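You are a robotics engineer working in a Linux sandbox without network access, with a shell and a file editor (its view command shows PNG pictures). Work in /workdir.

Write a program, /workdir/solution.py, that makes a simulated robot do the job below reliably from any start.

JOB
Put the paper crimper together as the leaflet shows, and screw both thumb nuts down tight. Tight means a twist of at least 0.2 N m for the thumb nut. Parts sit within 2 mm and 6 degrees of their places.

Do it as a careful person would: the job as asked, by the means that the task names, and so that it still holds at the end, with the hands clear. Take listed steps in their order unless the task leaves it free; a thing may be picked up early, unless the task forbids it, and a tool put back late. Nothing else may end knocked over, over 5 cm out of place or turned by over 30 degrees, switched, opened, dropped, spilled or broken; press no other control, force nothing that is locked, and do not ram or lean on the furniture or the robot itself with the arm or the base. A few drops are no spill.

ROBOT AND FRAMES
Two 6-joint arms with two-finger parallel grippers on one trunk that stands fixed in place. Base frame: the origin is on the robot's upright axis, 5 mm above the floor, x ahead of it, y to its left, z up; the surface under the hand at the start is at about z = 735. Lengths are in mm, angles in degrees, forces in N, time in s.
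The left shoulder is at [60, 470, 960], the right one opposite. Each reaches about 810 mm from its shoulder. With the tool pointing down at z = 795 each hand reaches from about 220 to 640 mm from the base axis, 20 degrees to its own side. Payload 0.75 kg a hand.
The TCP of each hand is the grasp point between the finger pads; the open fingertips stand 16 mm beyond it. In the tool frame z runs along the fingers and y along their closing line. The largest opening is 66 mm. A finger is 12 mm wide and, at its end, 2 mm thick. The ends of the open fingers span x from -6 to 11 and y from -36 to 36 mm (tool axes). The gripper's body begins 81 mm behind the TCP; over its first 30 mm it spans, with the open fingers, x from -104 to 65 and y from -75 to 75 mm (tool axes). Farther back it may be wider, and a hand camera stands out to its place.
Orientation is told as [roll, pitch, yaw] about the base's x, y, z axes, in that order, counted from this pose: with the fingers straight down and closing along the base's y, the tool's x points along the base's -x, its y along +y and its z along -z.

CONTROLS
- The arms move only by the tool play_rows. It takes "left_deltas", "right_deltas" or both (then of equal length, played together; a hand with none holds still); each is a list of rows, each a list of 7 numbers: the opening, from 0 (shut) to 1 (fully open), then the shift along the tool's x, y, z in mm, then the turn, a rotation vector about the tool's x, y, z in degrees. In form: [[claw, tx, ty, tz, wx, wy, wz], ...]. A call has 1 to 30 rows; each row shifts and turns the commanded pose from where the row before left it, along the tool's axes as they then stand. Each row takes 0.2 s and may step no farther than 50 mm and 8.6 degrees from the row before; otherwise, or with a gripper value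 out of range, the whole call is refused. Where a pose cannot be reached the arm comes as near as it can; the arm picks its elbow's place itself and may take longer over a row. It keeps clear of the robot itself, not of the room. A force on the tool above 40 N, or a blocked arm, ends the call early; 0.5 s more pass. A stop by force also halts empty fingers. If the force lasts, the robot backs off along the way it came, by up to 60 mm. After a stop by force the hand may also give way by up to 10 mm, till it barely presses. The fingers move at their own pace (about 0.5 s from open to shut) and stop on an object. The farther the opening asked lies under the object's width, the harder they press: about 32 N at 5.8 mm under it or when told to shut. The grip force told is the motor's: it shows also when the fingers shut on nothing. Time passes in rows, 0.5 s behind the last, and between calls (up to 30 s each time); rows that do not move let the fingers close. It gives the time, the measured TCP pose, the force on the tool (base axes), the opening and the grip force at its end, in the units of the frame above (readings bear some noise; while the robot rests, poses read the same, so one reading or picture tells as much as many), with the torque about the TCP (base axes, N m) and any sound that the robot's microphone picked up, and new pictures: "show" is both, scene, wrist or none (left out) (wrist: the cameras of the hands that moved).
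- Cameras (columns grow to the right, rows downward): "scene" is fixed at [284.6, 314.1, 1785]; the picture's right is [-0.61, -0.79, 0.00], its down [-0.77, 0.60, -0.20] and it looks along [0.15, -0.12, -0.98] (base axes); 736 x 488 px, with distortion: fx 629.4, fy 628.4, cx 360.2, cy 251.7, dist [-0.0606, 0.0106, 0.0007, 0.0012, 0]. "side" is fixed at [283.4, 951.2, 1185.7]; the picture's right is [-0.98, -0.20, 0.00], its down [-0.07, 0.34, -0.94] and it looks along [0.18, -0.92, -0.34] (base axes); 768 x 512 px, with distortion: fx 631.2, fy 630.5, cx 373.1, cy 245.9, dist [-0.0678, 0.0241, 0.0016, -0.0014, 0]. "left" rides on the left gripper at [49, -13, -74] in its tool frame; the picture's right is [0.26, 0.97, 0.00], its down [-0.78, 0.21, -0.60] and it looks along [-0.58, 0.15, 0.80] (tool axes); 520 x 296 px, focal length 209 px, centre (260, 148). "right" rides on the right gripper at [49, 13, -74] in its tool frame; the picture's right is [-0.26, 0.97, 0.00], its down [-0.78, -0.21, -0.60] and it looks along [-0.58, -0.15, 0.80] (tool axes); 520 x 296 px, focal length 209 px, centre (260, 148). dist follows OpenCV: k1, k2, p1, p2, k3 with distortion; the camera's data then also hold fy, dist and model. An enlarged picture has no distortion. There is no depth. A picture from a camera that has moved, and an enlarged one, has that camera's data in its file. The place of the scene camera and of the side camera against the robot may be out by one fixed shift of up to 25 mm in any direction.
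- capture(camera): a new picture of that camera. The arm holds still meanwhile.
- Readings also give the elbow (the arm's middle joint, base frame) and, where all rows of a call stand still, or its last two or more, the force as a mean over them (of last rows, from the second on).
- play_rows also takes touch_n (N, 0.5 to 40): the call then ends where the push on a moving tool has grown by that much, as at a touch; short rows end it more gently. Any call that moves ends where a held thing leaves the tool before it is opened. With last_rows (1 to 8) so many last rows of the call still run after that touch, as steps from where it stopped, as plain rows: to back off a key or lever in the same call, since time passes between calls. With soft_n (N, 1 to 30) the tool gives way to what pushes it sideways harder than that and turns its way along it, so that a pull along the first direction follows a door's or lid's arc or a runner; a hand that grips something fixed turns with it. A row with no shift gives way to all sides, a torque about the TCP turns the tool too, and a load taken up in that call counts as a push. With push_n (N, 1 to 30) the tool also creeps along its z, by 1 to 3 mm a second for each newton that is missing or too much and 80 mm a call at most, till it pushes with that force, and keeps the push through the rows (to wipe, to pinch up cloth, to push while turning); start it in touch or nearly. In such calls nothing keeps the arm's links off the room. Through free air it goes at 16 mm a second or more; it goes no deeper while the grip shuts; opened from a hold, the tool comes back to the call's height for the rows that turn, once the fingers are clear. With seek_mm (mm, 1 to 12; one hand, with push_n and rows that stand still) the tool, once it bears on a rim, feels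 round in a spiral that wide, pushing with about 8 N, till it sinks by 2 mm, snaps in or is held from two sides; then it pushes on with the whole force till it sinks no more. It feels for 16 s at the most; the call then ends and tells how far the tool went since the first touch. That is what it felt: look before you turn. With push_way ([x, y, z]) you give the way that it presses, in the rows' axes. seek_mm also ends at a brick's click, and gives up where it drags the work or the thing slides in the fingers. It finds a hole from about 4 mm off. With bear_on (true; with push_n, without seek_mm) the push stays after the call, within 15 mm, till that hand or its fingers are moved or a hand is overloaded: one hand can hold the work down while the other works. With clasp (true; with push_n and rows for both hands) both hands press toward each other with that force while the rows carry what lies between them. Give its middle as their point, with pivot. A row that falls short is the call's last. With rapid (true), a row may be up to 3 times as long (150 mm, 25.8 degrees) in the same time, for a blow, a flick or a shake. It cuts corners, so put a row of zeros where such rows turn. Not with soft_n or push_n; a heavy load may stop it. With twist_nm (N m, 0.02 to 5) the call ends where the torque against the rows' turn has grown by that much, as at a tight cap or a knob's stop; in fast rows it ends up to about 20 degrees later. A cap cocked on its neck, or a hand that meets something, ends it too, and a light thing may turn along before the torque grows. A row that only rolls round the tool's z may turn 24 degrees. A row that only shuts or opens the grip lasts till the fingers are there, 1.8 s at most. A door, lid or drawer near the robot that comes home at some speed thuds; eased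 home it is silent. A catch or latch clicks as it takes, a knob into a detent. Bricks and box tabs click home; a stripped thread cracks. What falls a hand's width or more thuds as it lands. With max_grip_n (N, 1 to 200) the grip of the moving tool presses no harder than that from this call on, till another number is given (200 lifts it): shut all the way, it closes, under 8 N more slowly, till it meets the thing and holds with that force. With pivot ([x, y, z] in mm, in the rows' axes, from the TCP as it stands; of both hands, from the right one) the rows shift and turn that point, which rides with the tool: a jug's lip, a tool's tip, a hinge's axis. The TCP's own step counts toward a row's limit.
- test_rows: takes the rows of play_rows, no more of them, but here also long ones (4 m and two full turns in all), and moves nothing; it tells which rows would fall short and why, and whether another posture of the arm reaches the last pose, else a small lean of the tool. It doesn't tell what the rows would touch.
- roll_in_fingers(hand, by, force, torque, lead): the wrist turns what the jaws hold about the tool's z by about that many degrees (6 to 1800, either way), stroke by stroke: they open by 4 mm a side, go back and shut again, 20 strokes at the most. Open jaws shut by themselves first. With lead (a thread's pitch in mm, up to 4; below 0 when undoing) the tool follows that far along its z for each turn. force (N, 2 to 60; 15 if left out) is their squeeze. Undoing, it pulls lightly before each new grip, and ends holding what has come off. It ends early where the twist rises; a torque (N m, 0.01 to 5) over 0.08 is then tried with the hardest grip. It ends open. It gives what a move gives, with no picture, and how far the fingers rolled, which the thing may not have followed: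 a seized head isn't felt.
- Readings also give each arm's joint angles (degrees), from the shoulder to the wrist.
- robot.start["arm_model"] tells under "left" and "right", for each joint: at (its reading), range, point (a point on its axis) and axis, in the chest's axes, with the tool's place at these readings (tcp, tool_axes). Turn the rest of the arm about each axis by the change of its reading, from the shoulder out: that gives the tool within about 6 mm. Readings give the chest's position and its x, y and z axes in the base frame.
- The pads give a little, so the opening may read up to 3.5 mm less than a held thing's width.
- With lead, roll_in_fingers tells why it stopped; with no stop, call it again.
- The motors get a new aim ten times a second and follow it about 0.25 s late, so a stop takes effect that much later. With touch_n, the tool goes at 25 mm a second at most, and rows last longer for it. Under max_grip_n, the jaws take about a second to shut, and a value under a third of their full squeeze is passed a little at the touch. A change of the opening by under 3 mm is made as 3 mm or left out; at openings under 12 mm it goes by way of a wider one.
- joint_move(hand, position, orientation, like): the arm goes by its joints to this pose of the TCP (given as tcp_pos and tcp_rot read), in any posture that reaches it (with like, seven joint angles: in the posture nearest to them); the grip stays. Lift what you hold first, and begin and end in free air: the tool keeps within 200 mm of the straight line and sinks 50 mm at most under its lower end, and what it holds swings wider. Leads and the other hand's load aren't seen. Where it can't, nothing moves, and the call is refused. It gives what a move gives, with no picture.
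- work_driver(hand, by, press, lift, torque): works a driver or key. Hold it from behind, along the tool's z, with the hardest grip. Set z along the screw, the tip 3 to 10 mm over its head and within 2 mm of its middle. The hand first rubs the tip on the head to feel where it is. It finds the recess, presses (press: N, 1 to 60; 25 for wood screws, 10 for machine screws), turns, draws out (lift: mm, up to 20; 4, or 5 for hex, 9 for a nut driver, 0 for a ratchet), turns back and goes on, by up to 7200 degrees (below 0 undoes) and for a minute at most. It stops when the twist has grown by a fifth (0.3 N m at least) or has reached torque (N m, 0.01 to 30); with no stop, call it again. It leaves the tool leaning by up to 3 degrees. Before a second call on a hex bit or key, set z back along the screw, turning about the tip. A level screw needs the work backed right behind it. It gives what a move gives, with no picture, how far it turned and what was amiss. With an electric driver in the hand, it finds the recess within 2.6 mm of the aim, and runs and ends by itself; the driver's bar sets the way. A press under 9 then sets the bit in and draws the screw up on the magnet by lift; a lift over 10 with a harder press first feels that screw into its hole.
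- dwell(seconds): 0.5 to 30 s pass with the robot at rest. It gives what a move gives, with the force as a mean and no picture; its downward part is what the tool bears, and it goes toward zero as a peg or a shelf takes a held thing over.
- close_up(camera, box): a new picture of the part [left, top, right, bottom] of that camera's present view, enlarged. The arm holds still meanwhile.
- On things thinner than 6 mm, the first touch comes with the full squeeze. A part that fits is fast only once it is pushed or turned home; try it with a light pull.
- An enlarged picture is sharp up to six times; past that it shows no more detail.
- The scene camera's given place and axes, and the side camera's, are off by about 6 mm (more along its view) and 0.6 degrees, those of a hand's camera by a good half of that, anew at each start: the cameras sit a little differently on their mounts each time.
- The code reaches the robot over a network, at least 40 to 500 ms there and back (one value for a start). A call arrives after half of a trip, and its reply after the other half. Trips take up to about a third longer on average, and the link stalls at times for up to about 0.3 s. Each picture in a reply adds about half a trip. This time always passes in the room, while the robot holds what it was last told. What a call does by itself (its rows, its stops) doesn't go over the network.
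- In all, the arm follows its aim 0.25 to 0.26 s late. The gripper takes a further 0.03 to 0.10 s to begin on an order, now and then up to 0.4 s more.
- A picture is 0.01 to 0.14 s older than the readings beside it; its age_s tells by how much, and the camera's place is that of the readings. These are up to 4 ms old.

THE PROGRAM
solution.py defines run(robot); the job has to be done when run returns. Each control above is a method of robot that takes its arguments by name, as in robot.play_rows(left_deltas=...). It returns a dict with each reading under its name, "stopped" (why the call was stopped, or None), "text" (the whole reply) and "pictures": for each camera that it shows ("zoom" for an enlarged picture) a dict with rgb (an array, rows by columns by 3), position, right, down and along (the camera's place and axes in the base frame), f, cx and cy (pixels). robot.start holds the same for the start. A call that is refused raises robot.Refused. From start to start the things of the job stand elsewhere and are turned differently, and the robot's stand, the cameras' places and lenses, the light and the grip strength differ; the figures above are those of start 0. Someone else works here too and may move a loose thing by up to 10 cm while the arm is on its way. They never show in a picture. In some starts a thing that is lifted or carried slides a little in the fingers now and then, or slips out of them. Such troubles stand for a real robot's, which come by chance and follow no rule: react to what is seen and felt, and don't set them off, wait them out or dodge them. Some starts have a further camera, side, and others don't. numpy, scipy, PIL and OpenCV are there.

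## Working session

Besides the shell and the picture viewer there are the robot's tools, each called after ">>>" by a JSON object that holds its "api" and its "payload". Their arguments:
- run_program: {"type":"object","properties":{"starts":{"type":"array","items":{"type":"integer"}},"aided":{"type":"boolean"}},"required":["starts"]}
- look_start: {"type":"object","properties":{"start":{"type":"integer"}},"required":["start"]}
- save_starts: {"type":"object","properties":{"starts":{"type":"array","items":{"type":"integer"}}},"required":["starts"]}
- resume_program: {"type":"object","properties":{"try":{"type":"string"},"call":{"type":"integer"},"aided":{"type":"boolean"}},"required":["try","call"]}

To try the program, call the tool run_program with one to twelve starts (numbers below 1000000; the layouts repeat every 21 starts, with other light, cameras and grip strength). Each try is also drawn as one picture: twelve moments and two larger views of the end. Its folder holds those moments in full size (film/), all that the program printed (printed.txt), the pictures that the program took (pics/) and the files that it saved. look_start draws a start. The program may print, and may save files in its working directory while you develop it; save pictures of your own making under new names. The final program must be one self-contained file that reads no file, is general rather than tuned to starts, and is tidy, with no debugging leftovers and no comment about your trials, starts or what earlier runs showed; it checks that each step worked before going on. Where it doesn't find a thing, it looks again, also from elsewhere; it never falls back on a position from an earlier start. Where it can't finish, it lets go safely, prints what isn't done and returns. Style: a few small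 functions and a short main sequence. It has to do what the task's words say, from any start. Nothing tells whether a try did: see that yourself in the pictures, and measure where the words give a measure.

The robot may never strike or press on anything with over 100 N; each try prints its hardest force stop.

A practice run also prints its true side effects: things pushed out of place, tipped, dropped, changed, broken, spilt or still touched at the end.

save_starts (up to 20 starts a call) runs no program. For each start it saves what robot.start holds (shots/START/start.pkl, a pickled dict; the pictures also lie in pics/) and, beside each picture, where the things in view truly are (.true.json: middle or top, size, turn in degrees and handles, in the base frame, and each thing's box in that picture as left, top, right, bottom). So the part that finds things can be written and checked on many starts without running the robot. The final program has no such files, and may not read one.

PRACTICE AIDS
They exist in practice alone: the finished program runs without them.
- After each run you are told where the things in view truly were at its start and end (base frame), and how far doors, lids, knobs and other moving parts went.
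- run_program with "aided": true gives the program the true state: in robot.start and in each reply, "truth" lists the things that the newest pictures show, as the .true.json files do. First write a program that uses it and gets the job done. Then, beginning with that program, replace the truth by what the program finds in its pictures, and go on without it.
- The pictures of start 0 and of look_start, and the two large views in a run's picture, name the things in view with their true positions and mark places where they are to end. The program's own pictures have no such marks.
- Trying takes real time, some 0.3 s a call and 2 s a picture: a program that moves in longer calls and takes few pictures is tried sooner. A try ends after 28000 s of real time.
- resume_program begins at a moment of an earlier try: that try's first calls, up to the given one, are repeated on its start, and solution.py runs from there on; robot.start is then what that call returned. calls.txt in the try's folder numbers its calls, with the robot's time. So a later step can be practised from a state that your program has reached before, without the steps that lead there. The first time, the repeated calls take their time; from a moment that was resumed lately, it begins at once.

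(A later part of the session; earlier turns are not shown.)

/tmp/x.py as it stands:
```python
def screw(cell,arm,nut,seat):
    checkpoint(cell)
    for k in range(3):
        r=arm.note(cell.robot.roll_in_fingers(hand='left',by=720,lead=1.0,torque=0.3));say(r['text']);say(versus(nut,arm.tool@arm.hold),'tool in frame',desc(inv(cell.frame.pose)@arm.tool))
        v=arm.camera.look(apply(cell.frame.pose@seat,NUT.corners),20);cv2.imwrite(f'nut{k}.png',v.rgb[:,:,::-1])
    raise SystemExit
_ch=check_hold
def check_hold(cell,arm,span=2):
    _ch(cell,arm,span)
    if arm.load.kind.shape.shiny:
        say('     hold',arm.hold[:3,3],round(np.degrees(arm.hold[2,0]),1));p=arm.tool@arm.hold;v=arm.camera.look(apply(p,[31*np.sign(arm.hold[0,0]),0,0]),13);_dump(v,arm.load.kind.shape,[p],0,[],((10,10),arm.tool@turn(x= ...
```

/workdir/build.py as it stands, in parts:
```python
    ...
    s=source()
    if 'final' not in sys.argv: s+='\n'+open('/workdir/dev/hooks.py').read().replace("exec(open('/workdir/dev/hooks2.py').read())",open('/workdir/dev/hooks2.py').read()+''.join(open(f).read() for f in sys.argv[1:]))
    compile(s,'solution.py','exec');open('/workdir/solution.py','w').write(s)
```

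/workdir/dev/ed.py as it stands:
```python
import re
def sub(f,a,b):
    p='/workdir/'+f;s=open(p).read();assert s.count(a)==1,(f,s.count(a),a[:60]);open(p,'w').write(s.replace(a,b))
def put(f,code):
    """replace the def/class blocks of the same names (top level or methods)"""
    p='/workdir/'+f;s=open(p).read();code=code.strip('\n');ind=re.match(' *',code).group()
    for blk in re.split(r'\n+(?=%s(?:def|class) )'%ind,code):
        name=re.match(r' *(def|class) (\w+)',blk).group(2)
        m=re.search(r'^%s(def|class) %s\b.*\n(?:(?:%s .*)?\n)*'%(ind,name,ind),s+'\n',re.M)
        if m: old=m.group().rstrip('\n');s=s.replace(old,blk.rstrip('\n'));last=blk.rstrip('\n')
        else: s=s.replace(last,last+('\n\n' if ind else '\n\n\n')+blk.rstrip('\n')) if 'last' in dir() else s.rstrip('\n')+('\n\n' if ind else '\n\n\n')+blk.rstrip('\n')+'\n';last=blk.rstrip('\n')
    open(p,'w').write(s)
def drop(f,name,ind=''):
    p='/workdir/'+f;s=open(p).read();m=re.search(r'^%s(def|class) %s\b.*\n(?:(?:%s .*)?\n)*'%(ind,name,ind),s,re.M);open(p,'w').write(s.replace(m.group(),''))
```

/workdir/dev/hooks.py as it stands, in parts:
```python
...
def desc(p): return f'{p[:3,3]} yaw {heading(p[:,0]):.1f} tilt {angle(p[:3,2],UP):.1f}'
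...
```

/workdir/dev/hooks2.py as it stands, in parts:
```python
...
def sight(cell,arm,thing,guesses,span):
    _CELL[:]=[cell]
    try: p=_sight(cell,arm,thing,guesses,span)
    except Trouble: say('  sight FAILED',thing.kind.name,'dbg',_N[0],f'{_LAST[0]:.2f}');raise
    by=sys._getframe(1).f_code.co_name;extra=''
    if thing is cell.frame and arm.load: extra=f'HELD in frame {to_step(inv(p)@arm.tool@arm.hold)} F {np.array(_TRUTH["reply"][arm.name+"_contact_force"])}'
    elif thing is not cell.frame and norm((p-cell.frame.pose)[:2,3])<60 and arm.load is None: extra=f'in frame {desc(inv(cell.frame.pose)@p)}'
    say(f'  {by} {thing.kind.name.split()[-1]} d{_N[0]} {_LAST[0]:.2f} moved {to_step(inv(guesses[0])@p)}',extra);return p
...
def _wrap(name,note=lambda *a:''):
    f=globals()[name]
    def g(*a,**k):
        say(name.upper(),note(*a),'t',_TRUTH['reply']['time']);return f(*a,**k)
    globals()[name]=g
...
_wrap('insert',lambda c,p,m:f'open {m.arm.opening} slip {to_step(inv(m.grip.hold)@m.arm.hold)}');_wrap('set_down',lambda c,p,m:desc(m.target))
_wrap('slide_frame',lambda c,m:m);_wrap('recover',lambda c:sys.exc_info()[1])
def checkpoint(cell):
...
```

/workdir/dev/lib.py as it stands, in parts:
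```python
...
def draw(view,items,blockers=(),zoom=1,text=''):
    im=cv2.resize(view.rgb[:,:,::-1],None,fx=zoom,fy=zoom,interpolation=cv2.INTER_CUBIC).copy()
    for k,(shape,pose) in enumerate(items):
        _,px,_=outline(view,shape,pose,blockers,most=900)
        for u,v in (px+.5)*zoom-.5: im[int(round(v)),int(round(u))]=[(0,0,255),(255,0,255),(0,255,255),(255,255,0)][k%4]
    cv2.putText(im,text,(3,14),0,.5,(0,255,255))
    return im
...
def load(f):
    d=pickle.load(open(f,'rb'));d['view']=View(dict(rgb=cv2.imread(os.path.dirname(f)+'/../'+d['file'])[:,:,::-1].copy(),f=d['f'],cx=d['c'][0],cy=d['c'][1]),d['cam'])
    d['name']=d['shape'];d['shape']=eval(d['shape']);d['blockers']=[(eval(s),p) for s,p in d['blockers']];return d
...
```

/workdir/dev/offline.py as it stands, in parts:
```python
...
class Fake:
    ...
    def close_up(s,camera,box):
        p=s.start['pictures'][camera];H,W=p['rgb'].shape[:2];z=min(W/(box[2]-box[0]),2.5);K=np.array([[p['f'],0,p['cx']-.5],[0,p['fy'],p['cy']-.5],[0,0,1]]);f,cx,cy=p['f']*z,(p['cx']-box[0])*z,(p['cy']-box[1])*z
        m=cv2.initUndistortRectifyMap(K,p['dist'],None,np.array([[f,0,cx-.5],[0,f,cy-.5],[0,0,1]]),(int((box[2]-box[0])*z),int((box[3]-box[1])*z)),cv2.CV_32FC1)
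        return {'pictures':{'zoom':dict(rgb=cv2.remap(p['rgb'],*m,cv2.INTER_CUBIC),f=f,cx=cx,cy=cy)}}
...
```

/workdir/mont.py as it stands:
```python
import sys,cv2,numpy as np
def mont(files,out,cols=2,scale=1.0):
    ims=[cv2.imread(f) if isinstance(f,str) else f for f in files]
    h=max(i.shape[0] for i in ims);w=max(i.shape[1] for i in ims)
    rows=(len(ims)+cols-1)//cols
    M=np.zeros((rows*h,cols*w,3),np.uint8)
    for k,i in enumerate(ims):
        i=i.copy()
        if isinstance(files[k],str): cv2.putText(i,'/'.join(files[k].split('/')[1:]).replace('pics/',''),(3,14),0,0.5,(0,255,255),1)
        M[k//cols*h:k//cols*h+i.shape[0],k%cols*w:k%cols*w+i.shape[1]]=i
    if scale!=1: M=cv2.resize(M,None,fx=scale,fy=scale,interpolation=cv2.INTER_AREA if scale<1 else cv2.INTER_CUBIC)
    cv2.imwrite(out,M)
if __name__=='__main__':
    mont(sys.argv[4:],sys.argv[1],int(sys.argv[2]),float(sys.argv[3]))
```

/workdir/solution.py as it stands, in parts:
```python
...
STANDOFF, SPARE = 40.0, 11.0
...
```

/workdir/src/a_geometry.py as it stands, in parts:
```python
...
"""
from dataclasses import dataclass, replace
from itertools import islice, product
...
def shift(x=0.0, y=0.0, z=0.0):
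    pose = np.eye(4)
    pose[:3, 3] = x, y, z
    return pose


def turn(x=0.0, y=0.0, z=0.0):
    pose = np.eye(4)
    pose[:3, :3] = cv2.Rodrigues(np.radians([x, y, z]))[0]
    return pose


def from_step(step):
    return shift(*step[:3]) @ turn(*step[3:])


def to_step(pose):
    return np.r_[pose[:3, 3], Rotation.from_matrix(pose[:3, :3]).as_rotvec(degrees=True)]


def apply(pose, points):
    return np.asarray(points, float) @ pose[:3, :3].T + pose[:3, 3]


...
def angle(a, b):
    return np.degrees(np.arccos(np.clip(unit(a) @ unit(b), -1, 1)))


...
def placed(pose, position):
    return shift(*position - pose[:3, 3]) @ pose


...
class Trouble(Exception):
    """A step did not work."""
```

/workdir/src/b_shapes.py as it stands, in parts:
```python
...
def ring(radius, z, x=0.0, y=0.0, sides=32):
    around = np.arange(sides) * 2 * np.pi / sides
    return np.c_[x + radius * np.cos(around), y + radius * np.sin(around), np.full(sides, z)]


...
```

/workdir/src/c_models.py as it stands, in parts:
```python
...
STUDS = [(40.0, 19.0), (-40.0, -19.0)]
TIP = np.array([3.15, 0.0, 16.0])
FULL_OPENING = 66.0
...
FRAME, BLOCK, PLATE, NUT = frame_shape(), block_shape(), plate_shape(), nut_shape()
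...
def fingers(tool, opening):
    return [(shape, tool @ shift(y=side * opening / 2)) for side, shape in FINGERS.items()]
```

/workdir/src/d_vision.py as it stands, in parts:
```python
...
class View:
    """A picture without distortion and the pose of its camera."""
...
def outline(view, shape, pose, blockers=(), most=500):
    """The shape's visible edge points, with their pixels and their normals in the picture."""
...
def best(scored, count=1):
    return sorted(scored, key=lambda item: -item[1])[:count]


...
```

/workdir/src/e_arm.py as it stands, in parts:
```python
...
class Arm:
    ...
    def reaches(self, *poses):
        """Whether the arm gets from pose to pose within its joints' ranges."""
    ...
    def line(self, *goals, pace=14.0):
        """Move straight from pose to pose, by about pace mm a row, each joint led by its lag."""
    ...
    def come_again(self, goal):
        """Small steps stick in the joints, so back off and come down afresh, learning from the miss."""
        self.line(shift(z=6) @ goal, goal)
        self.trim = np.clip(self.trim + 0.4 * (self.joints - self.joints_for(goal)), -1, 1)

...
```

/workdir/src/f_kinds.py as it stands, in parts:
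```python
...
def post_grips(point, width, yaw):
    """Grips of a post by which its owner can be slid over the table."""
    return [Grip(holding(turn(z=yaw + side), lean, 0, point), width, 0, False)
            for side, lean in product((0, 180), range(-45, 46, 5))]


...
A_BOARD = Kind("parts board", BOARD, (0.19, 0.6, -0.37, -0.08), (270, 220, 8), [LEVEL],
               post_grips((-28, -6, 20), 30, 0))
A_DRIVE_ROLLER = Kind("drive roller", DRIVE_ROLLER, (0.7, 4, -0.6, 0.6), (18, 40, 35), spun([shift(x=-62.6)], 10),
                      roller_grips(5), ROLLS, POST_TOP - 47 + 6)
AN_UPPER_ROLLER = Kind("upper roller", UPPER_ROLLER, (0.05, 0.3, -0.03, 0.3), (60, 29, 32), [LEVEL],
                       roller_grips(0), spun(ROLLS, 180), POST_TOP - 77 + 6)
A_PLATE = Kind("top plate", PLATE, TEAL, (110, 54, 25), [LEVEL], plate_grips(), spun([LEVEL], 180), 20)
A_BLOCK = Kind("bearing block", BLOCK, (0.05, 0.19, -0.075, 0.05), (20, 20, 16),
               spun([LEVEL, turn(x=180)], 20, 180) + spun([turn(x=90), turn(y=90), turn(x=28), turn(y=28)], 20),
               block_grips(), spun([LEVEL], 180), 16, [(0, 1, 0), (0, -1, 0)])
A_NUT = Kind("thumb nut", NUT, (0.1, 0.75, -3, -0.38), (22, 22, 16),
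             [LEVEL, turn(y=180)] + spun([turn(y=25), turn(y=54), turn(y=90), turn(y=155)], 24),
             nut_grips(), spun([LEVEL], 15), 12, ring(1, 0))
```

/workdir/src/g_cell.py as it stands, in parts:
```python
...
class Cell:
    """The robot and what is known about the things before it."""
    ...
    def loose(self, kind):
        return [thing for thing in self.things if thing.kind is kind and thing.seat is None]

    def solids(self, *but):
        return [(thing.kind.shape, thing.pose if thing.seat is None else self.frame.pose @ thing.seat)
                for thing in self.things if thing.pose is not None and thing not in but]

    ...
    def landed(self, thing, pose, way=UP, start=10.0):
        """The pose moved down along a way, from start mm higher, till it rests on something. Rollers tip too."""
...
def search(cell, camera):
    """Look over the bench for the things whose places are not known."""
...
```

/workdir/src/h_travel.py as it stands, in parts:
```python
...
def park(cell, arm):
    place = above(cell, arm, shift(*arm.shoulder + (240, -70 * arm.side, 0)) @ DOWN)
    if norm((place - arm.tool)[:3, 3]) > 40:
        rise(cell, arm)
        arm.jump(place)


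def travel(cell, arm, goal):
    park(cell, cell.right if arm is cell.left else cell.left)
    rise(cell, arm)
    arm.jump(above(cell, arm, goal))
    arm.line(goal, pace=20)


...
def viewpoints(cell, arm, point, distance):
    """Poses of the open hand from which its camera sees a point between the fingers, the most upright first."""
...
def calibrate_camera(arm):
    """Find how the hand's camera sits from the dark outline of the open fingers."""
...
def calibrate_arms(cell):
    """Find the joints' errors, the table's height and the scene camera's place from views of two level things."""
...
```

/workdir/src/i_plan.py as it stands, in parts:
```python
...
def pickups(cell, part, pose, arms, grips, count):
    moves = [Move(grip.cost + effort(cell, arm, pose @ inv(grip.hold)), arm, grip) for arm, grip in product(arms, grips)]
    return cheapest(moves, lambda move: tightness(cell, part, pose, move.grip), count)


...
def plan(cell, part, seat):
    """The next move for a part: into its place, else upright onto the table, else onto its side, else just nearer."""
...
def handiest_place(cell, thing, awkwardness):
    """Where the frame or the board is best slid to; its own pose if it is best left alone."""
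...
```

```bash
cd /workdir && cat > src/j_handling.py <<'EOF'
# ---------------------------------------------------------------- taking and placing things

def examine(cell, thing):
    """Measure how a loose thing lies, with the hand's camera that gets the best view of it."""
    kind, middle = thing.kind, apply(thing.pose, np.mean(thing.kind.shape.bounds, axis=0))
    views = [((arm, tool), -tool[2, 2] + 0.15 * (arm is cell.left)) for arm in cell.arms
             for tool in islice(viewpoints(cell, arm, middle, max(170, 70 + kind.patch[0])), 1)]
    if not views:
        raise Trouble(f"the {kind.name} is out of reach")
    (arm, tool), _ = best(views)[0]
    travel(cell, arm, tool)
    others = [placed(rest, middle) for rest in kind.rests if kind.small]
    thing.pose = sight(cell, arm, thing, [thing.pose] + others, 20)


def check_hold(cell, arm, span=2):
    """Measure how the part sits in the fingers, in which it may have slid or tipped."""
    guesses = [arm.tool @ shift(*TIP) @ turn(y=tip) @ shift(*-TIP) @ arm.hold for tip in (0, -10, 10, -22, 22)]
    arm.hold = inv(arm.tool) @ sight(cell, arm, arm.load, guesses, span)


def settle(arm, goal, within):
    """Bring the tool to a goal, as closely as its joints allow."""
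    arm.line(goal, pace=8)
    for _ in range(5):
        if norm((goal - arm.tool)[:3, 3] * (1, 1, 0.7)) > within:
            arm.come_again(goal)


def take_hold(cell, thing, move):
    """Close the fingers on a thing, looking at it again on the way. Gives its pose in the tool."""
    arm, grip = move.arm, move.grip
    travel(cell, arm, thing.pose @ inv(grip.hold) @ shift(z=-STANDOFF))
    if thing is not cell.board:
        thing.pose = sight(cell, arm, thing, [thing.pose], 10)
    arm.grip(grip.width + SPARE)
    settle(arm, thing.pose @ inv(grip.hold) @ shift(z=-STANDOFF / 2), 2.5)
    if thing is not cell.board:
        thing.pose = sight(cell, arm, thing, [thing.pose], 3)
    settle(arm, thing.pose @ inv(grip.hold), 1.3)
    arm.grip(0)
    if not min(grip.width - 5, 0.6 * grip.width) < arm.opening < grip.width + 3:
        raise Trouble(f"the fingers missed the {thing.kind.name}")
    miss = to_step(inv(arm.tool) @ thing.pose @ inv(grip.hold))
    return from_step(miss * (1, 0, 1, 0, 1, 0)) @ grip.hold


def pick(cell, part, move):
    arm = move.arm
    arm.hold, arm.load, part.pose = take_hold(cell, part, move), part, None
    arm.line(shift(z=50) @ arm.tool, pace=8)
    check_hold(cell, arm, 5)


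def release(arm):
    if arm.load:
        arm.load.pose, arm.load = arm.tool @ arm.hold, None
    arm.grip(arm.opening + 9)
    arm.line(arm.tool @ shift(z=-STANDOFF / 2), pace=8)
    arm.grip(FULL_OPENING)


def set_down(cell, part, move):
    arm = move.arm
    travel(cell, arm, shift(z=25) @ move.target @ inv(arm.hold))
    with suppress(Trouble):
        check_hold(cell, arm, 5)
    arm.line(shift(z=-1) @ move.target @ inv(arm.hold), pace=4)
    release(arm)
    part.pose = cell.landed(part, part.pose)


def slide_to(cell, thing, target):
    """Slide the frame or the board over the table by one of its posts."""
    examine(cell, thing)
    for move in pickups(cell, thing, thing.pose, cell.arms, thing.kind.grips, 1):
        take_hold(cell, thing, move)
        way = shift(*(target - thing.pose)[:2, 3])
        move.arm.line(way @ move.arm.tool, pace=4)
        thing.pose = way @ thing.pose
        release(move.arm)
EOF
cat > src/k_assembly.py <<'EOF'
# ---------------------------------------------------------------- putting parts in

def sight_frame(cell, arm, span):
    cell.frame.pose = sight(cell, arm, cell.frame, [cell.frame.pose], span)


def peek_at_frame(cell, arm, over):
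    """The plate hides the frame, so look at it from beside the pose over it."""
    def edges_in_view(tool):
        view = View(arm.camera.plain, tool @ arm.camera.mount)
        return len(outline(view, FRAME, cell.frame.pose, fingers(tool, arm.opening) + [(PLATE, tool @ arm.hold)], 5000)[0])

    tools = [shift(*aside) @ over for aside in ring(55, 0, sides=12)]
    tool, _ = best((tool, edges_in_view(tool) * arm.reaches(over, tool)) for tool in tools)[0]
    arm.line(tool)
    sight_frame(cell, arm, 10)
    arm.line(over)


def insert(cell, part, move):
    """Line the held part up over its place and lower it in. Where it catches, lift it and try again."""
    arm, frame, entry = move.arm, cell.frame, part.kind.entry
    bottom = entry - 4 if part.kind is A_NUT else 2

    def tool(height):
        return frame.pose @ shift(z=height) @ move.target @ inv(arm.hold)

    def lowered():
        for height, goal in [(height, tool(height)) for height in [*np.arange(entry - 5, bottom + 3, -8), bottom]]:
            arm.line(goal, pace=3)
            if height > entry - 20:
                check_hold(cell, arm)
            held = inv(frame.pose) @ arm.tool @ arm.hold
            left = held[2, 3] - move.target[2, 3]
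            if left > height + 3 or angle(held[:3, 0], move.target[:3, 0]) > 7:
                return left < bottom + 5
        return True

    travel(cell, arm, tool(entry + 22))
    for span in (15, 3, 3, 3, 3, 3):
        check_hold(cell, arm, 5)
        arm.line(tool(entry + 12))
        if part.kind is A_PLATE:
            peek_at_frame(cell, arm, tool(entry + 12))
        else:
            sight_frame(cell, arm, span)
        check_hold(cell, arm)
        settle(arm, tool(entry + 2), 0.8)
        if lowered():
            return
        arm.line(frame.pose @ shift(z=entry + 12 + move.target[2, 3] - (inv(frame.pose) @ arm.tool @ arm.hold)[2, 3])
                 @ inv(frame.pose) @ arm.tool, pace=5)
    raise Trouble(f"the {part.kind.name} does not go in")


def install(cell, part, move):
    arm = move.arm
    insert(cell, part, move)
    if part.kind is A_NUT:
        screw(cell, arm, part, move.target)
    release(arm)
    part.pose = sight(cell, arm, part, [cell.frame.pose @ move.target], 2)
    part.seat = move.target


def screw(cell, arm, nut, seat):
    raise KeyError
EOF
cat > src/z_main.py <<'EOF'
STEPS = [(A_DRIVE_ROLLER, shift(z=47)), (AN_UPPER_ROLLER, shift(z=77)), (A_BLOCK, shift(40, 0, 90)),
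         (A_BLOCK, shift(-40, 0, 90)), (A_PLATE, shift(z=102))] + [(A_NUT, shift(*stud, 114)) for stud in STUDS]


def survey(cell):
    for arm in cell.arms:
        park(cell, arm)
    for thing in cell.things:
        if thing.seat is None:
            thing.pose = None
    search(cell, cell.scene)


def recover(cell):
    for arm in cell.arms:
        if arm.load and arm.opening > 8:
            raise KeyError("holding")
        if arm.claw < 1:
            release(arm)
    survey(cell)


def run(robot):
    cell = Cell(robot)
    for arm in cell.arms[::-1]:
        park(cell, arm)
        calibrate_camera(arm)
    search(cell, cell.scene)
    calibrate_arms(cell)
    survey(cell)
    for thing, awkwardness in ((cell.frame, frame_awkwardness), (cell.board, board_awkwardness)):
        if (target := handiest_place(cell, thing, awkwardness)) is not thing.pose:
            slide_to(cell, thing, target)
            survey(cell)
    for kind, seat in STEPS:
        for _ in range(7):
            try:
                part = [part for part in cell.loose(kind) if part.pose is not None][0]
                examine(cell, part)
                move = next(plan(cell, part, seat))
                pick(cell, part, move)
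                (install if move.final else set_down)(cell, part, move)
                if move.final:
                    break
            except Trouble as trouble:
                print(trouble)
                recover(cell)
    park(cell, cell.left)
EOF
cat > /tmp/e.py <<'EOF'
import sys;sys.path.insert(0,'/workdir/dev')
from ed import *
sub('src/a_geometry.py','from dataclasses','from contextlib import suppress\nfrom dataclasses')
sub('src/f_kinds.py','post_grips((-28, -6, 20), 30, 0))','post_grips((-28, -6, 20), 30, 0) + post_grips((-112, -6, 20), 30, 0))')
sub('src/g_cell.py','''                for thing in self.things if thing.pose is not None and thing not in but]''','''                for thing in self.things
                if (thing if thing.seat is None else self.frame).pose is not None and thing not in but]''')
sub('dev/hooks2.py',"_wrap('slide_frame',lambda c,m:m)","_wrap('slide_to',lambda c,t,m:f'{t.kind.name} {(m-t.pose)[:2,3]}')")
sub('dev/hooks2.py',"    elif thing is not cell.frame and","    elif thing is arm.load and norm((p-cell.frame.pose)[:2,3])<70: extra=f'HELD in frame {desc(inv(cell.frame.pose)@p)}'\n    elif thing is not cell.frame and")
EOF
python /tmp/e.py; sed -i '/^_ch=check_hold/,$d' /tmp/x.py; python build.py /tmp/x.py
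```

```text
(no output)
```

>>> {"api": "run_program", "payload": {"starts": [5,13,1], "aided": true}}

```text
start 5: the program ran to its end; ended at 867 s after 466 calls; force stops 0; side effects: crimp nut0 is still touched; crimp bar is still touched; picture: runs/018_start5/film.png
truly, at the start (base frame, mm): crimper frame middle [455.0, 252.0, 795.0], turned -67.0 degrees; drive roller middle [562.0, 43.0, 768.0], turned 97.0 degrees; upper roller middle [496.0, 43.0, 768.0], turned -78.0 degrees; bearing block middle [509.0, -235.0, 744.0], turned 153.0 degrees; bearing block middle [302.0, -220.0, 744.0], turned -154.0 degrees; top plate middle [430.0, 28.0, 760.0], turned -81.0 degrees; thumb nut middle [565.0, -117.0, 752.0], turned 110.0 degrees; thumb nut middle [502.0, -95.0, 752.0], turned -179.0 degrees; crimper parts board middle [512.0, -25.0, 755.0], turned -81.0 degrees; crimper leaflet middle [770.0, 225.0, 869.0], turned -90.0 degrees
truly, at the end (base frame, mm): crimper frame middle [455.0, 253.0, 795.0], turned -68.0 degrees; drive roller middle [459.0, 243.0, 783.0], turned -158.0 degrees; upper roller middle [455.0, 252.0, 812.0], turned -158.0 degrees; bearing block middle [470.0, 216.0, 825.0], turned -68.0 degrees; bearing block middle [440.0, 289.0, 825.0], turned -68.0 degrees; top plate middle [455.0, 254.0, 838.0], turned -68.0 degrees; thumb nut middle [487.0, 223.0, 855.0], turned -119.0 degrees; thumb nut middle [281.0, 58.0, 744.0], turned -167.0 degrees; crimper parts board middle [512.0, -25.0, 755.0], turned -81.0 degrees; crimper leaflet middle [770.0, 225.0, 869.0], turned -90.0 degrees
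the thumb nut is not where it was expected
CRASH SystemExit()

start 13: the program ran to its end; ended at 1976 s after 1216 calls; force stops 0; side effects: crimp nut1 is still touched; crimp bar was dropped, not set down; picture: runs/018_start13/film.png
truly, at the start (base frame, mm): crimper frame middle [522.0, 234.0, 804.0], turned -90.0 degrees; drive roller middle [634.0, -20.0, 777.0], turned 82.0 degrees; upper roller middle [570.0, -5.0, 777.0], turned -86.0 degrees; bearing block middle [485.0, 104.0, 753.0], turned -159.0 degrees; bearing block middle [394.0, -78.0, 753.0], turned -129.0 degrees; top plate middle [502.0, -4.0, 769.0], turned -94.0 degrees; thumb nut middle [548.0, -197.0, 761.0], turned 150.0 degrees; thumb nut middle [637.0, 214.0, 753.0], turned 56.0 degrees; crimper parts board middle [570.0, -75.0, 764.0], turned -94.0 degrees
truly, at the end (base frame, mm): crimper frame middle [463.0, 299.0, 804.0], turned -96.0 degrees; drive roller middle [604.0, -120.0, 777.0], turned 173.0 degrees; upper roller middle [463.0, 298.0, 792.0], turned 174.0 degrees; bearing block middle [459.0, 259.0, 805.0], turned -96.0 degrees; bearing block middle [322.0, 18.0, 756.0], turned -150.0 degrees; top plate middle [464.0, 299.0, 847.0], turned 84.0 degrees; thumb nut middle [518.0, -297.0, 761.0], turned 150.0 degrees; thumb nut middle [478.0, 257.0, 865.0], turned -97.0 degrees; crimper leaflet middle [836.0, 176.0, 877.0], turned -92.0 degrees
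the drive roller is not where it was expected
the drive roller is not where it was expected
the drive roller is not where it was expected
the drive roller is not where it was expected
the drive roller is not where it was expected
the drive roller is not where it was expected
the drive roller is not where it was expected
the upper roller is not where it was expected
the upper roller is not where it was expected
the upper roller is not where it was expected
the upper roller is not where it was expected
the upper roller is not where it was expected
the upper roller is not where it was expected
the bearing block is not where it was expected
the right arm stopped: stopped in row 1 (right hand): the held thing left the tool; the commanded pose is now the measured one
the left arm stopped: stopped in row 4 (left hand): the held thing left the tool; the commanded pose is now the measured one
the left arm stopped: stopped (left hand): the held thing left the tool; the commanded pose is now the measured one
CRASH SystemExit()

start 1: the program ran to its end; ended at 144 s after 107 calls; force stops 1, the hardest at 40 N; side effects: crimper frame is still touched; picture: runs/018_start1/film.png
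truly, at the start (base frame, mm): crimper frame middle [566.0, 90.0, 805.0], turned -77.0 degrees; drive roller middle [569.0, -154.0, 778.0], turned 86.0 degrees; upper roller middle [504.0, -142.0, 778.0], turned -93.0 degrees; bearing block middle [363.0, -290.0, 754.0], turned -177.0 degrees; bearing block middle [491.0, -258.0, 762.0], turned 39.0 degrees; top plate middle [436.0, -146.0, 770.0], turned -91.0 degrees; thumb nut middle [499.0, -324.0, 762.0], turned 5.0 degrees; thumb nut middle [341.0, -163.0, 754.0], turned 40.0 degrees; crimper parts board middle [508.0, -212.0, 765.0], turned -91.0 degrees
truly, at the end (base frame, mm): crimper frame middle [559.0, 96.0, 805.0], turned -77.0 degrees; drive roller middle [569.0, -154.0, 778.0], turned 86.0 degrees; upper roller middle [504.0, -142.0, 778.0], turned -93.0 degrees; bearing block middle [363.0, -290.0, 754.0], turned -177.0 degrees; bearing block middle [491.0, -258.0, 762.0], turned 39.0 degrees; top plate middle [436.0, -146.0, 770.0], turned -91.0 degrees; thumb nut middle [499.0, -324.0, 762.0], turned 5.0 degrees; thumb nut middle [341.0, -163.0, 754.0], turned 40.0 degrees; crimper leaflet middle [795.0, -23.0, 878.0], turned -92.0 degrees; crimper parts board middle [508.0, -212.0, 765.0], turned -91.0 degrees
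CRASH Trouble('the left arm stopped: stopped in row 5 (left hand): the force on the tool passed its limit at 40 N (the readings are from after the stop); the commanded pose is now the measured one')
```

```bash
cd /workdir; grep -A22 "roll_in" runs/018_start5/log.txt | grep -vE "^(right_|chest|left_elbow|left_joint)" | cut -c1-420 | head -42; grep -E "INSERT|SET_DOWN|PICK|STOP|SLIDE" runs/018_start13/log.txt | tail -n +8 | cut -c1-170 | tail -32; grep -B3 STOP runs/018_start1/log.txt | cut -c1-200
```

```text
[461] roll_in_fingers STOP the arm has no room for the strokes | fingers rolled: 143.0 / strokes: 5 / stopped: the arm has no room for the strokes
[461] time: 799.5
left_tcp_pos: [490.7, 224.0, 874.5]
left_tcp_rot: [-2.4, -0.6, 153.2]
left_contact_force: [-6.0, 5.2, 0.2]
left_wrist_torque: [-0.34, -0.28, 0.04]
left_width: 24.4
left_grasp_force: 13.4
fingers rolled: 143.0
strokes: 5
stopped: the arm has no room for the strokes
--
[463] roll_in_fingers STOP the grip shut on nothing | fingers rolled: 136.0 / strokes: 2 / stopped: the grip shut on nothing
[463] time: 864.5
left_tcp_pos: [491.1, 217.7, 847.5]
left_tcp_rot: [-2.5, -0.2, 153.0]
left_contact_force: [0.3, -4.7, 2.3]
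left_mean force: [-0.03, -4.31, 1.99]
left_wrist_torque: [-0.01, 0.4, 0.15]
left_width: 31.4
left_grasp_force: 12.0
fingers rolled: 136.0
--
[465] roll_in_fingers STOP the jaws are shut, and hold nothing | fingers rolled: 0.0 / strokes: 0 / stopped: the jaws are shut, and hold nothing
[465] time: 867.0
left_tcp_pos: [492.2, 217.7, 847.7]
left_tcp_rot: [-2.4, 0.0, 153.2]
left_contact_force: [5.1, -6.6, 2.3]
left_mean force: [4.09, -6.57, 1.7]
left_wrist_torque: [-0.01, 0.01, 0.17]
left_width: 29.6
left_grasp_force: 12.6
fingers rolled: 0.0
[833] PICK bearing block: [320.1  20.4 755.4] yaw 29.4 tilt 89.0 err [ 1.1  0.4 -0.6] true yaw -150.0 tilt 90 | left lean 1 w 20 cost 0 final False t 1211.5
[844] SET_DOWN [320.   20.  755.9] yaw 30.0 tilt 90.0 t 1235.5
[856] PICK bearing block: [319.8  20.2 755.3] yaw 29.9 tilt 89.1 err [ 0.8  0.2 -0.7] true yaw -150.0 tilt 90 | left lean 1 w 20 cost 0 final False t 1259.3
[867] SET_DOWN [320.   20.  755.9] yaw 30.0 tilt 90.0 t 1283.3
[879] PICK bearing block: [319.3  19.6 755.5] yaw 29.6 tilt 89.5 err [ 1.3  0.6 -0.5] true yaw -150.0 tilt 90 | left lean 0 w 20 cost 0 final False t 1307.3
[890] SET_DOWN [320.   20.  755.9] yaw 30.0 tilt 90.0 t 1330.5
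[902] PICK bearing block: [319.7  19.6 755.4] yaw 29.8 tilt 89.2 err [ 0.7 -0.4 -0.6] true yaw -150.0 tilt 90 | left lean 1 w 20 cost 0 final False t 1354.2
[913] SET_DOWN [320.   20.  755.9] yaw 30.0 tilt 90.0 t 1378.2
[925] PICK bearing block: [319.2  19.8 755.6] yaw 29.8 tilt 89.3 err [ 1.2 -0.2 -0.4] true yaw -150.0 tilt 90 | left lean 1 w 20 cost 0 final False t 1401.9
[936] SET_DOWN [320.   20.  755.9] yaw 30.0 tilt 90.0 t 1425.6
[948] PICK bearing block: [320.   18.8 755.3] yaw 29.7 tilt 89.1 err [ 1.  -0.2 -0.7] true yaw -150.0 tilt 90 | left lean 1 w 20 cost 0 final False t 1449.2
[960] SET_DOWN [320.   20.  755.9] yaw 30.0 tilt 90.0 t 1475.7
[972] PICK bearing block: [320.   20.2 755.6] yaw 29.9 tilt 89.1 err [ 1.   0.2 -0.4] true yaw -150.0 tilt 90 | left lean 1 w 20 cost 0 final False t 1499.3
[984] SET_DOWN [320.   20.  755.9] yaw 30.0 tilt 90.0 t 1525.7
[996] PICK top plate: [ 474.7 -103.6  767.9] yaw -95.0 tilt 0.1 err [ 1.7 -0.6 -1.1] true yaw -95.0 tilt 0 | right lean 0 w 54 cost 4 final False t 1550.0
[1010] SET_DOWN [270.  -40.  748.9] yaw 180.0 tilt 0.0 t 1578.8
[1013] play_rows STOP stopped in row 1 (right hand): the held thing left the tool; the commanded pose is now the measured one | right joints allow a turn about the tool's
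[1041] PICK top plate: [267.3 -37.  747.7] yaw 179.8 tilt 0.1 err [ 0.3 -0.  -1.3] true yaw 180.0 tilt 0 | left lean 5 w 54 cost 4 final True t 1618.9
[1053] INSERT open 53.5 slip [ 0.  -0.1 -1.3 -0.2 -0.2  0. ] t 1642.3
[1054] play_rows STOP stopped in row 4 (left hand): the held thing left the tool; the commanded pose is now the measured one | left joints allow a turn about the tool's z
[1083] PICK top plate: [265.8 -34.7 747.9] yaw -178.7 tilt 0.2 err [ 0.8  0.3 -1.1] true yaw -178.0 tilt 0 | left lean 5 w 54 cost 4 final True t 1679.3
[1095] INSERT open 53.5 slip [-0.  -0.1 -0.8 -0.5 -0.2  0.1] t 1702.6
[1097] joint_move STOP stopped (left hand): the held thing left the tool; the commanded pose is now the measured one | heard: thud / stopped (left hand): the held thing l
[1125] PICK top plate: [373.9  70.7 747.7] yaw -29.4 tilt 0.2 err [ 1.9 -0.3 -1.3] true yaw 151.0 tilt 0 | left lean 0 w 54 cost 3 final True t 1741.4
[1138] INSERT open 53.5 slip [0.4 0.1 0.5 0.  0.1 0.1] t 1765.8
[1162] PICK thumb nut: [635.4 213.9 755.4] yaw 1.6 tilt 0.4 err [-1.6 -0.1  2.5] true yaw 56.0 tilt 0 | left lean 15 w 26 cost 2 final False t 1805.7
[1174] SET_DOWN [320.  110.  752.7] yaw -30.0 tilt 0.0 t 1829.2
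[1186] PICK thumb nut: [320.2 108.9 755.5] yaw -30.1 tilt 0.6 err [0.2 0.9 2.6] true yaw 18.0 tilt 0 | left lean 1 w 26 cost 0 final True t 1854.5
[1197] INSERT open 24.8 slip [-0.3 -0.2  0.9  0.6  0.2  0.3] t 1874.8
[1211] roll_in_fingers STOP the arm has no room for the strokes | fingers rolled: 153.0 / strokes: 5 / stopped: the arm has no room for the strokes
[1213] roll_in_fingers STOP the arm has no room for the strokes | fingers rolled: 3.0 / strokes: 3 / stopped: the arm has no room for the strokes
[1215] roll_in_fingers STOP the arm has no room for the strokes | fingers rolled: 3.0 / strokes: 3 / stopped: the arm has no room for the strokes
[97]   examine frame d58 0.81 moved [ 1.7 -1.1  0.2  0.  -0.2 -0. ] 
[100]   take_hold frame d59 0.83 moved [-0.7 -0.4  0.5 -0.1  0.1  0.1] 
[103]   take_hold frame d60 0.83 moved [-0.1  0.   0.4 -0.   0.   0.1] 
[107] play_rows STOP stopped in row 5 (left hand): the force on the tool passed its limit at 40 N (the readings are from after the stop); the commanded pose is now the measured one | left joints allow
```

```bash
cd /workdir && grep -E "INSERT|SET_DOWN|PICK|FAILED|SLIDE" runs/018_start13/log.txt | sed -n '1,60p' | grep -v "^\[\(8[3-9]\|9\|1[0-9][0-9][0-9]\)" | cut -c1-150 | awk '!/FAILED/||c++%3==0' ; grep -E "^\[(99[0-9]|10[01][0-9]|104[0-9]|105[0-4])\]" runs/018_start13/log.txt | grep -v "err\|search\|leaflet\|board" | cut -c1-130; grep -E "^\[4[4-6].\]" runs/018_start5/log.txt | cut -c1-220; python - <<'EOF'
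import sys;sys.path.insert(0,'/workdir/dev')
from lib import *
ims=[cv2.imread(f'/workdir/runs/018_start{s}/nut{k}.png') for s,k in((5,0),(5,1),(13,0))]
c={}
for f in sorted(glob.glob('/workdir/runs/018_start13/dbg/*.pkl')):
    d=pickle.load(open(f,'rb'))
    if d['score']<.4 and 'sight' in d['by'] and len(d['guesses'])==1 and c.setdefault(d['shape'],[]).append(1) is None and len(c[d['shape']])<3: d=load(f);ims.append(draw(d['view'],[(d['shape'],d['pose']),(d['shape'],d['guesses'][0])],text=f[-22:]+f" {d['score']:.2f} {d['by']}"))
mont(ims[:9],'/workdir/v/a.png',3)
EOF
```

```text
[140] SLIDE_TO parts board [ -27.2 -101.4] t 172.5
[187]   sight FAILED drive roller dbg 113 0.32
[274]   sight FAILED drive roller dbg 188 0.28
[361]   sight FAILED drive roller dbg 263 0.30
[390] PICK upper roller: [ 542.9 -104.4  776.5] yaw -94.2 tilt 0.0 err [ 1.9 -0.4 -0.5] true yaw 175.0 tilt 90 | right lean 10 w 30 cost 0 final False
[407] SET_DOWN [320.  -10.  759.7] yaw -120.0 tilt 10.0 t 527.6
[420] PICK upper roller: [321.2  -6.6 759.7] yaw -119.7 tilt 0.0 err [1.2 0.4 0.7] true yaw 150.0 tilt 90 | left lean 0 w 30 cost 1 final True t 555.9
[436] INSERT open 28.1 slip [ 1.2 -0.   1.6 -0.  -0.2  0. ] t 588.2
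[510] PICK upper roller: [463.9 298.7 817.4] yaw -95.9 tilt 0.0 err [ 0.9  0.7 25.4] true yaw 174.0 tilt 90 | left lean 0 w 30 cost 1 final True t 679
[514]   sight FAILED upper roller dbg 356 0.31
[540] PICK upper roller: [463.6 298.3 817.4] yaw -95.6 tilt 0.0 err [ 0.6  0.3 25.4] true yaw 174.0 tilt 90 | left lean 0 w 30 cost 1 final True t 712
[571] PICK upper roller: [450.4 293.9 828.9] yaw -95.9 tilt 0.0 err [-12.6  -4.1  36.9] true yaw 174.0 tilt 90 | left lean 0 w 30 cost 1 final True t 
[600] PICK upper roller: [464.  298.2 817.4] yaw -96.2 tilt 0.0 err [ 1.   0.2 25.4] true yaw 174.0 tilt 90 | left lean 0 w 30 cost 1 final True t 778
[604]   sight FAILED upper roller dbg 426 0.31
[630] PICK bearing block: [486.6 103.3 752. ] yaw 20.8 tilt 0.2 err [ 1.6 -0.7 -1. ] true yaw -159.0 tilt 0 | left lean 0 w 20 cost 0 final True t 813
[643] INSERT open 18.5 slip [ 0.2 -0.9 -0.5 -0.4 -0.   0.2] t 838.4
[687] PICK bearing block: [395.1 -77.3 752.8] yaw 50.5 tilt 0.3 err [ 1.1  0.7 -0.2] true yaw -129.0 tilt 0 | right lean 40 w 20 cost 19 final False t
[699] SET_DOWN [320.   20.  755.9] yaw 60.0 tilt 90.0 t 926.7
[712] PICK bearing block: [324.7  21.1 755.7] yaw 61.6 tilt 89.2 err [ 0.7  0.1 -0.3] true yaw -118.0 tilt 90 | left lean 1 w 20 cost 0 final False t 
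[725] SET_DOWN [320.   20.  755.9] yaw 30.0 tilt 90.0 t 986.2
[737] PICK bearing block: [320.8  19.7 755.4] yaw 29.3 tilt 89.3 err [ 0.8 -0.3 -0.6] true yaw -151.0 tilt 90 | left lean 1 w 20 cost 0 final False t 
[751] SET_DOWN [320.   20.  755.9] yaw 30.0 tilt 90.0 t 1041.5
[763] PICK bearing block: [321.1  16.7 755.3] yaw 30.0 tilt 89.1 err [ 1.1 -0.3 -0.7] true yaw -150.0 tilt 90 | left lean 1 w 20 cost 0 final False t 
[774] SET_DOWN [320.   20.  755.9] yaw 30.0 tilt 90.0 t 1089.2
[786] PICK bearing block: [320.8  18.9 755.4] yaw 29.8 tilt 89.2 err [ 0.8 -0.1 -0.6] true yaw -150.0 tilt 90 | left lean 1 w 20 cost 0 final False t 
[798] SET_DOWN [320.   20.  755.9] yaw 30.0 tilt 90.0 t 1139.5
[810] PICK bearing block: [320.   18.5 755.2] yaw 29.3 tilt 88.9 err [ 1.  -0.5 -0.8] true yaw -150.0 tilt 90 | left lean 1 w 20 cost 0 final False t 
[821] SET_DOWN [320.   20.  755.9] yaw 30.0 tilt 90.0 t 1187.7
[996]   examine plate d590 0.94 moved [-0.9  1.  -1.   0.1 -0.1 -0.2] 
[1001]   take_hold plate d591 0.92 moved [-0.8 -0.6  0.5 -0.5 -0.   0.1] 
[1004]   take_hold plate d592 0.94 moved [-0.   0.1  0.3 -0.4  0.  -0. ] 
[1010]   check_hold plate d594 0.89 moved [ 0.1  0.  -0.6  0.2  0.3  0.1] 
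[1010] SET_DOWN [270.  -40.  748.9] yaw 180.0 tilt 0.0 t 1578.8
[1013] play_rows STOP stopped in row 1 (right hand): the held thing left the tool; the commanded pose is now the measured one | ri
[1013] RECOVER the right arm stopped: stopped in row 1 (right hand): the held thing left the tool; the commanded pose is now the m
[1041]   examine plate d616 0.94 moved [-1.5 -0.2 -1.2  0.  -0.1  0.1] 
[1045]   take_hold plate d617 0.95 moved [-0.5 -0.5  0.5  0.1 -0.2 -0.1] 
[1048]   take_hold plate d618 0.93 moved [-0.3  0.  -0.4  0.   0.2  0. ] 
[1053]   check_hold plate d620 0.90 moved [-0.1 -0.1  1.8 -0.2 -0.2  0. ] 
[1053] INSERT open 53.5 slip [ 0.  -0.1 -1.3 -0.2 -0.2  0. ] t 1642.3
[1054] play_rows STOP stopped in row 4 (left hand): the held thing left the tool; the commanded pose is now the measured one | lef
[1054] RECOVER the left arm stopped: stopped in row 4 (left hand): the held thing left the tool; the commanded pose is now the mea
[440]   take_hold nut d188 0.74 moved [ 0.1 -0.5 -0.4  0.   0.   0.6] 
[443]   take_hold nut d189 0.82 moved [-0.1 -0.2 -0.1  0.2 -0.1  0.3] 
[448]   check_hold nut d191 0.78 moved [-0.1 -0.1 -0.2  0.1 -0.5  0.2] 
[448] CHECKPOINT
[448] INSERT open 24.4 slip [-0.1  0.1 -0.9 -0.1 -0.5  0.2] t 743.4
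[452]   check_hold nut d193 0.62 moved [ 0.  -0.  -0.1 -0.   0.   0.1] HELD in frame [ 39.9  19.1 146.8] yaw 120.1 tilt 0.2
[454]   sight_frame frame d194 0.59 moved [ 1.4 -1.6 -0.5 -0.1 -0.7  0.7] HELD in frame [ 40.8  20.  137.9   1.    0.3 119.2] F [ 3.  -0.6  4.2]
[455]   check_hold nut d196 0.82 moved [-0.   0.  -0.   0.   0.  -0.1] HELD in frame [ 40.8  20.  137.9] yaw 119.1 tilt 0.9
[460]   check_hold nut d198 0.83 moved [ 0.  -0.2 -0.2  0.5 -0.6 -0.3] HELD in frame [ 40.7  18.5 122.9] yaw 119.8 tilt 0.6
[460] CHECKPOINT
[461] roll_in_fingers STOP the arm has no room for the strokes | fingers rolled: 143.0 / strokes: 5 / stopped: the arm has no room for the strokes
[461] time: 799.5
[461] thumb nut: [491.5 217.9 860.8] yaw -116.3 tilt 1.2 err [ 3.5 -5.1  5.9] true yaw 20.0 tilt 0 tool in frame [ 42.7  20.  140.1] yaw 40.6 tilt 179.3
[463] roll_in_fingers STOP the grip shut on nothing | fingers rolled: 136.0 / strokes: 2 / stopped: the grip shut on nothing
[463] time: 864.5
[463] thumb nut: [492.1 211.8 833.8] yaw -116.3 tilt 1.2 err [  4.1 -11.2 -21.1] true yaw -116.0 tilt 0 tool in frame [ 48.2  18.1 113.1] yaw 40.6 tilt 179.4
[465] roll_in_fingers STOP the jaws are shut, and hold nothing | fingers rolled: 0.0 / strokes: 0 / stopped: the jaws are shut, and hold nothing
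[465] time: 867.0
[465] thumb nut: [493.2 211.8 834.1] yaw -116.1 tilt 1.4 err [  6.2 -11.2 -20.8] true yaw -118.0 tilt 0 tool in frame [ 48.6  19.1 113.3] yaw 40.8 tilt 179.5
[466] Traceback (most recent call last):
[466] cpu 50.1
```

View /workdir/v/a.png

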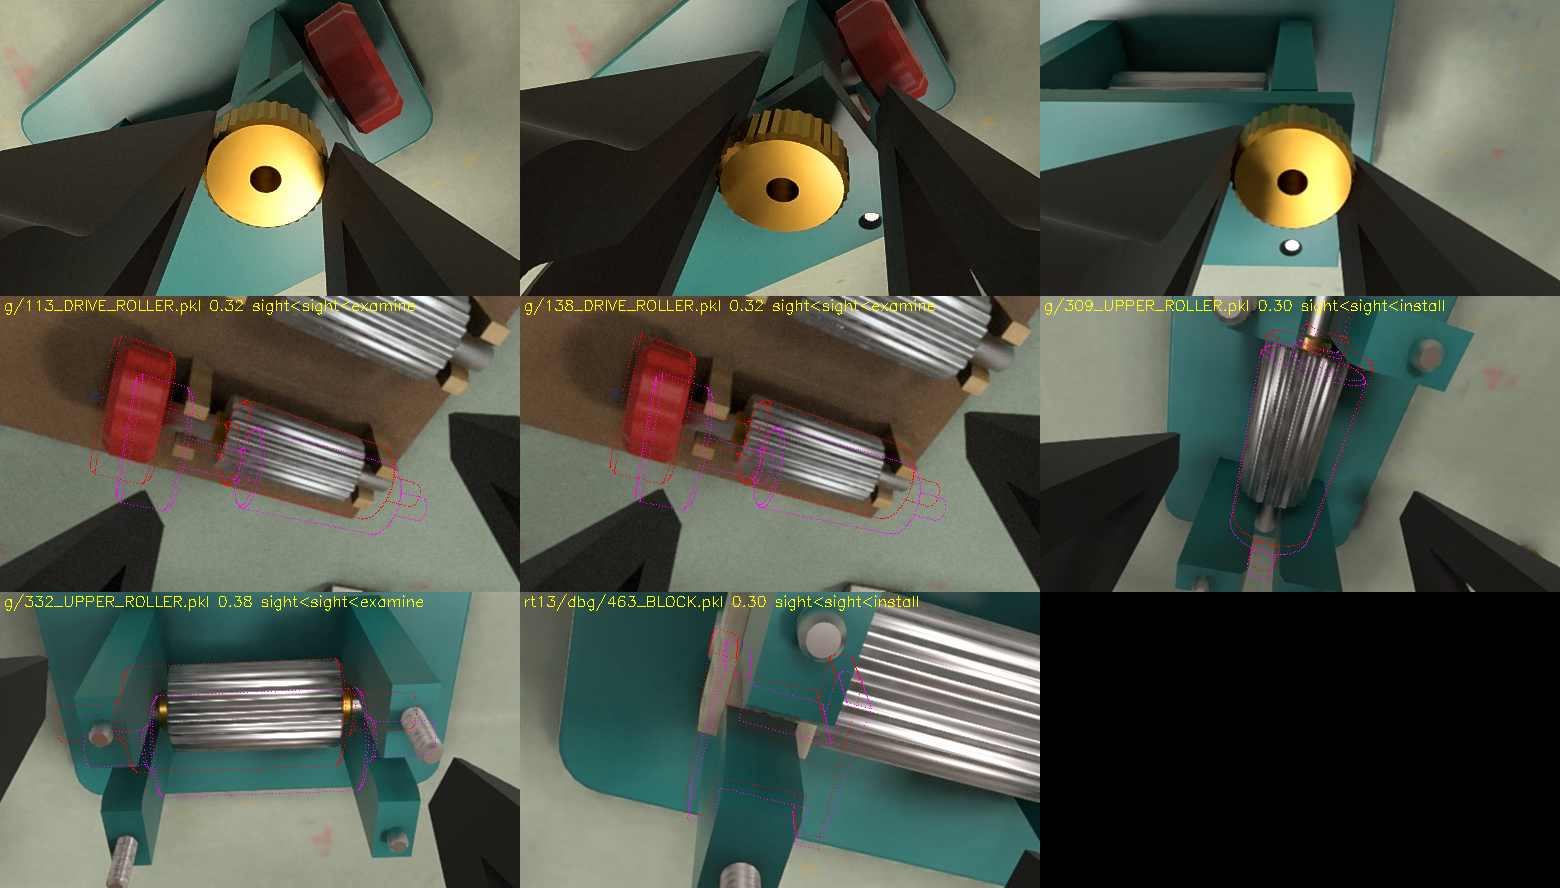

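```bash
cd /workdir && grep -E "^\[183\]" runs/018_start13/log.txt | cut -c1-130 | sed -n 3,6p; grep -E "^\[(13[0-9]|14.|15.)\]" runs/018_start13/log.txt | grep -E "board|drive" | cut -c1-130; sed -n '1050,1054p' runs/018_start13/calls.txt; cat > solution.py <<'EOF'
import numpy as np,cv2
def run(robot):
    def rep(r):
        t=[t for t in r.get('truth',[]) if 'plate' in t['name']]
        print(r['time'],r['left_tcp_pos'],r['left_width'],r['left_grasp_force'],t and (t[0]['centre'],t[0]['tilt']),r['stopped'])
    ims=[]
    for k in range(3):
        r=robot.play_rows(left_deltas=[[0,0,0,0,0,0,0]]*10,show='wrist');rep(r)
    ims+=[robot.close_up(camera='left',box=b)['pictures']['zoom']['rgb'] for b in([0,0,520,296],[150,60,280,134],[270,90,400,164])]
    for k in range(6):
        r=robot.play_rows(left_deltas=[[0,0,0,(-20,20)[k%2],0,0,0]]*4,show='wrist');rep(r)
    cv2.imwrite('/workdir/v/a.png',np.hstack(ims)[:,:,::-1])
EOF
```

```text
[140]    parts board: [570.7 -76.6 744.9] yaw -94.6 tilt 0.0
[140]    drive roller: [636.7 -12.3 776.6] yaw -93.5 tilt 0.0 err [ 2.1 -2.8 -0.4] true yaw 82.0 tilt 90
[140] SLIDE_TO parts board [ -27.2 -101.4] t 172.5
[143]   examine board d88 0.73 moved [-1.2 -2.4 -2.3  0.5  0.2 -0.1] 
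1050 1637.4 s play_rows
1051 1639.2 s play_rows
1052 1642.3 s play_rows
1053 1642.7 s close_up
1054 1645.0 s play_rows
```

>>> {"api": "resume_program", "payload": {"try": "018_start13", "call": 1052, "aided": true}}

```text
start 13: the program ran to its end; ended at 1664 s after 12 calls; force stops 0; side effects: none; picture: runs/019_start13/film.png
truly, at the start (base frame, mm): crimper frame middle [522.0, 234.0, 804.0], turned -90.0 degrees; drive roller middle [634.0, -20.0, 777.0], turned 82.0 degrees; upper roller middle [570.0, -5.0, 777.0], turned -86.0 degrees; bearing block middle [485.0, 104.0, 753.0], turned -159.0 degrees; bearing block middle [394.0, -78.0, 753.0], turned -129.0 degrees; top plate middle [502.0, -4.0, 769.0], turned -94.0 degrees; thumb nut middle [548.0, -197.0, 761.0], turned 150.0 degrees; thumb nut middle [637.0, 214.0, 753.0], turned 56.0 degrees; crimper parts board middle [570.0, -75.0, 764.0], turned -94.0 degrees
truly, at the end (base frame, mm): crimper frame middle [463.0, 299.0, 804.0], turned -96.0 degrees; drive roller middle [604.0, -120.0, 777.0], turned 173.0 degrees; upper roller middle [463.0, 298.0, 792.0], turned 174.0 degrees; bearing block middle [459.0, 259.0, 805.0], turned -97.0 degrees; bearing block middle [322.0, 18.0, 756.0], turned -150.0 degrees; top plate middle [266.0, -41.0, 749.0], turned -177.0 degrees; thumb nut middle [518.0, -297.0, 761.0], turned 150.0 degrees; thumb nut middle [637.0, 214.0, 753.0], turned 56.0 degrees; crimper parts board middle [539.0, -174.0, 764.0], turned -94.0 degrees
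1645.2 [272.6, -36.5, 814.6] 53.5 32.9 ([267.0, -39.0, 798.0], 0) None
1648.2 [272.6, -36.5, 814.6] 53.5 33.1 ([267.0, -39.0, 798.0], 0) None
1651.1 [272.6, -36.6, 814.7] 53.5 33.3 ([267.0, -39.0, 798.0], 0) None
1654.5 [275.6, -37.7, 869.2] 0.0 24.5 ([266.0, -41.0, 749.0], 0) stopped in row 3 (left hand): the held thing left the tool; the commanded pose is now the measured one
1656.3 [271.5, -40.9, 800.4] 0.0 24.8 ([266.0, -41.0, 749.0], 0) None
1658.1 [272.3, -35.4, 852.5] 0.0 25.1 ([266.0, -41.0, 749.0], 0) None
1659.8 [270.5, -41.8, 797.5] 0.0 24.8 ([266.0, -41.0, 749.0], 0) None
1661.6 [272.2, -34.1, 849.7] 0.0 24.8 ([266.0, -41.0, 749.0], 0) None
1663.3 [270.9, -39.8, 800.7] 0.0 25.0 ([266.0, -41.0, 749.0], 0) None
```

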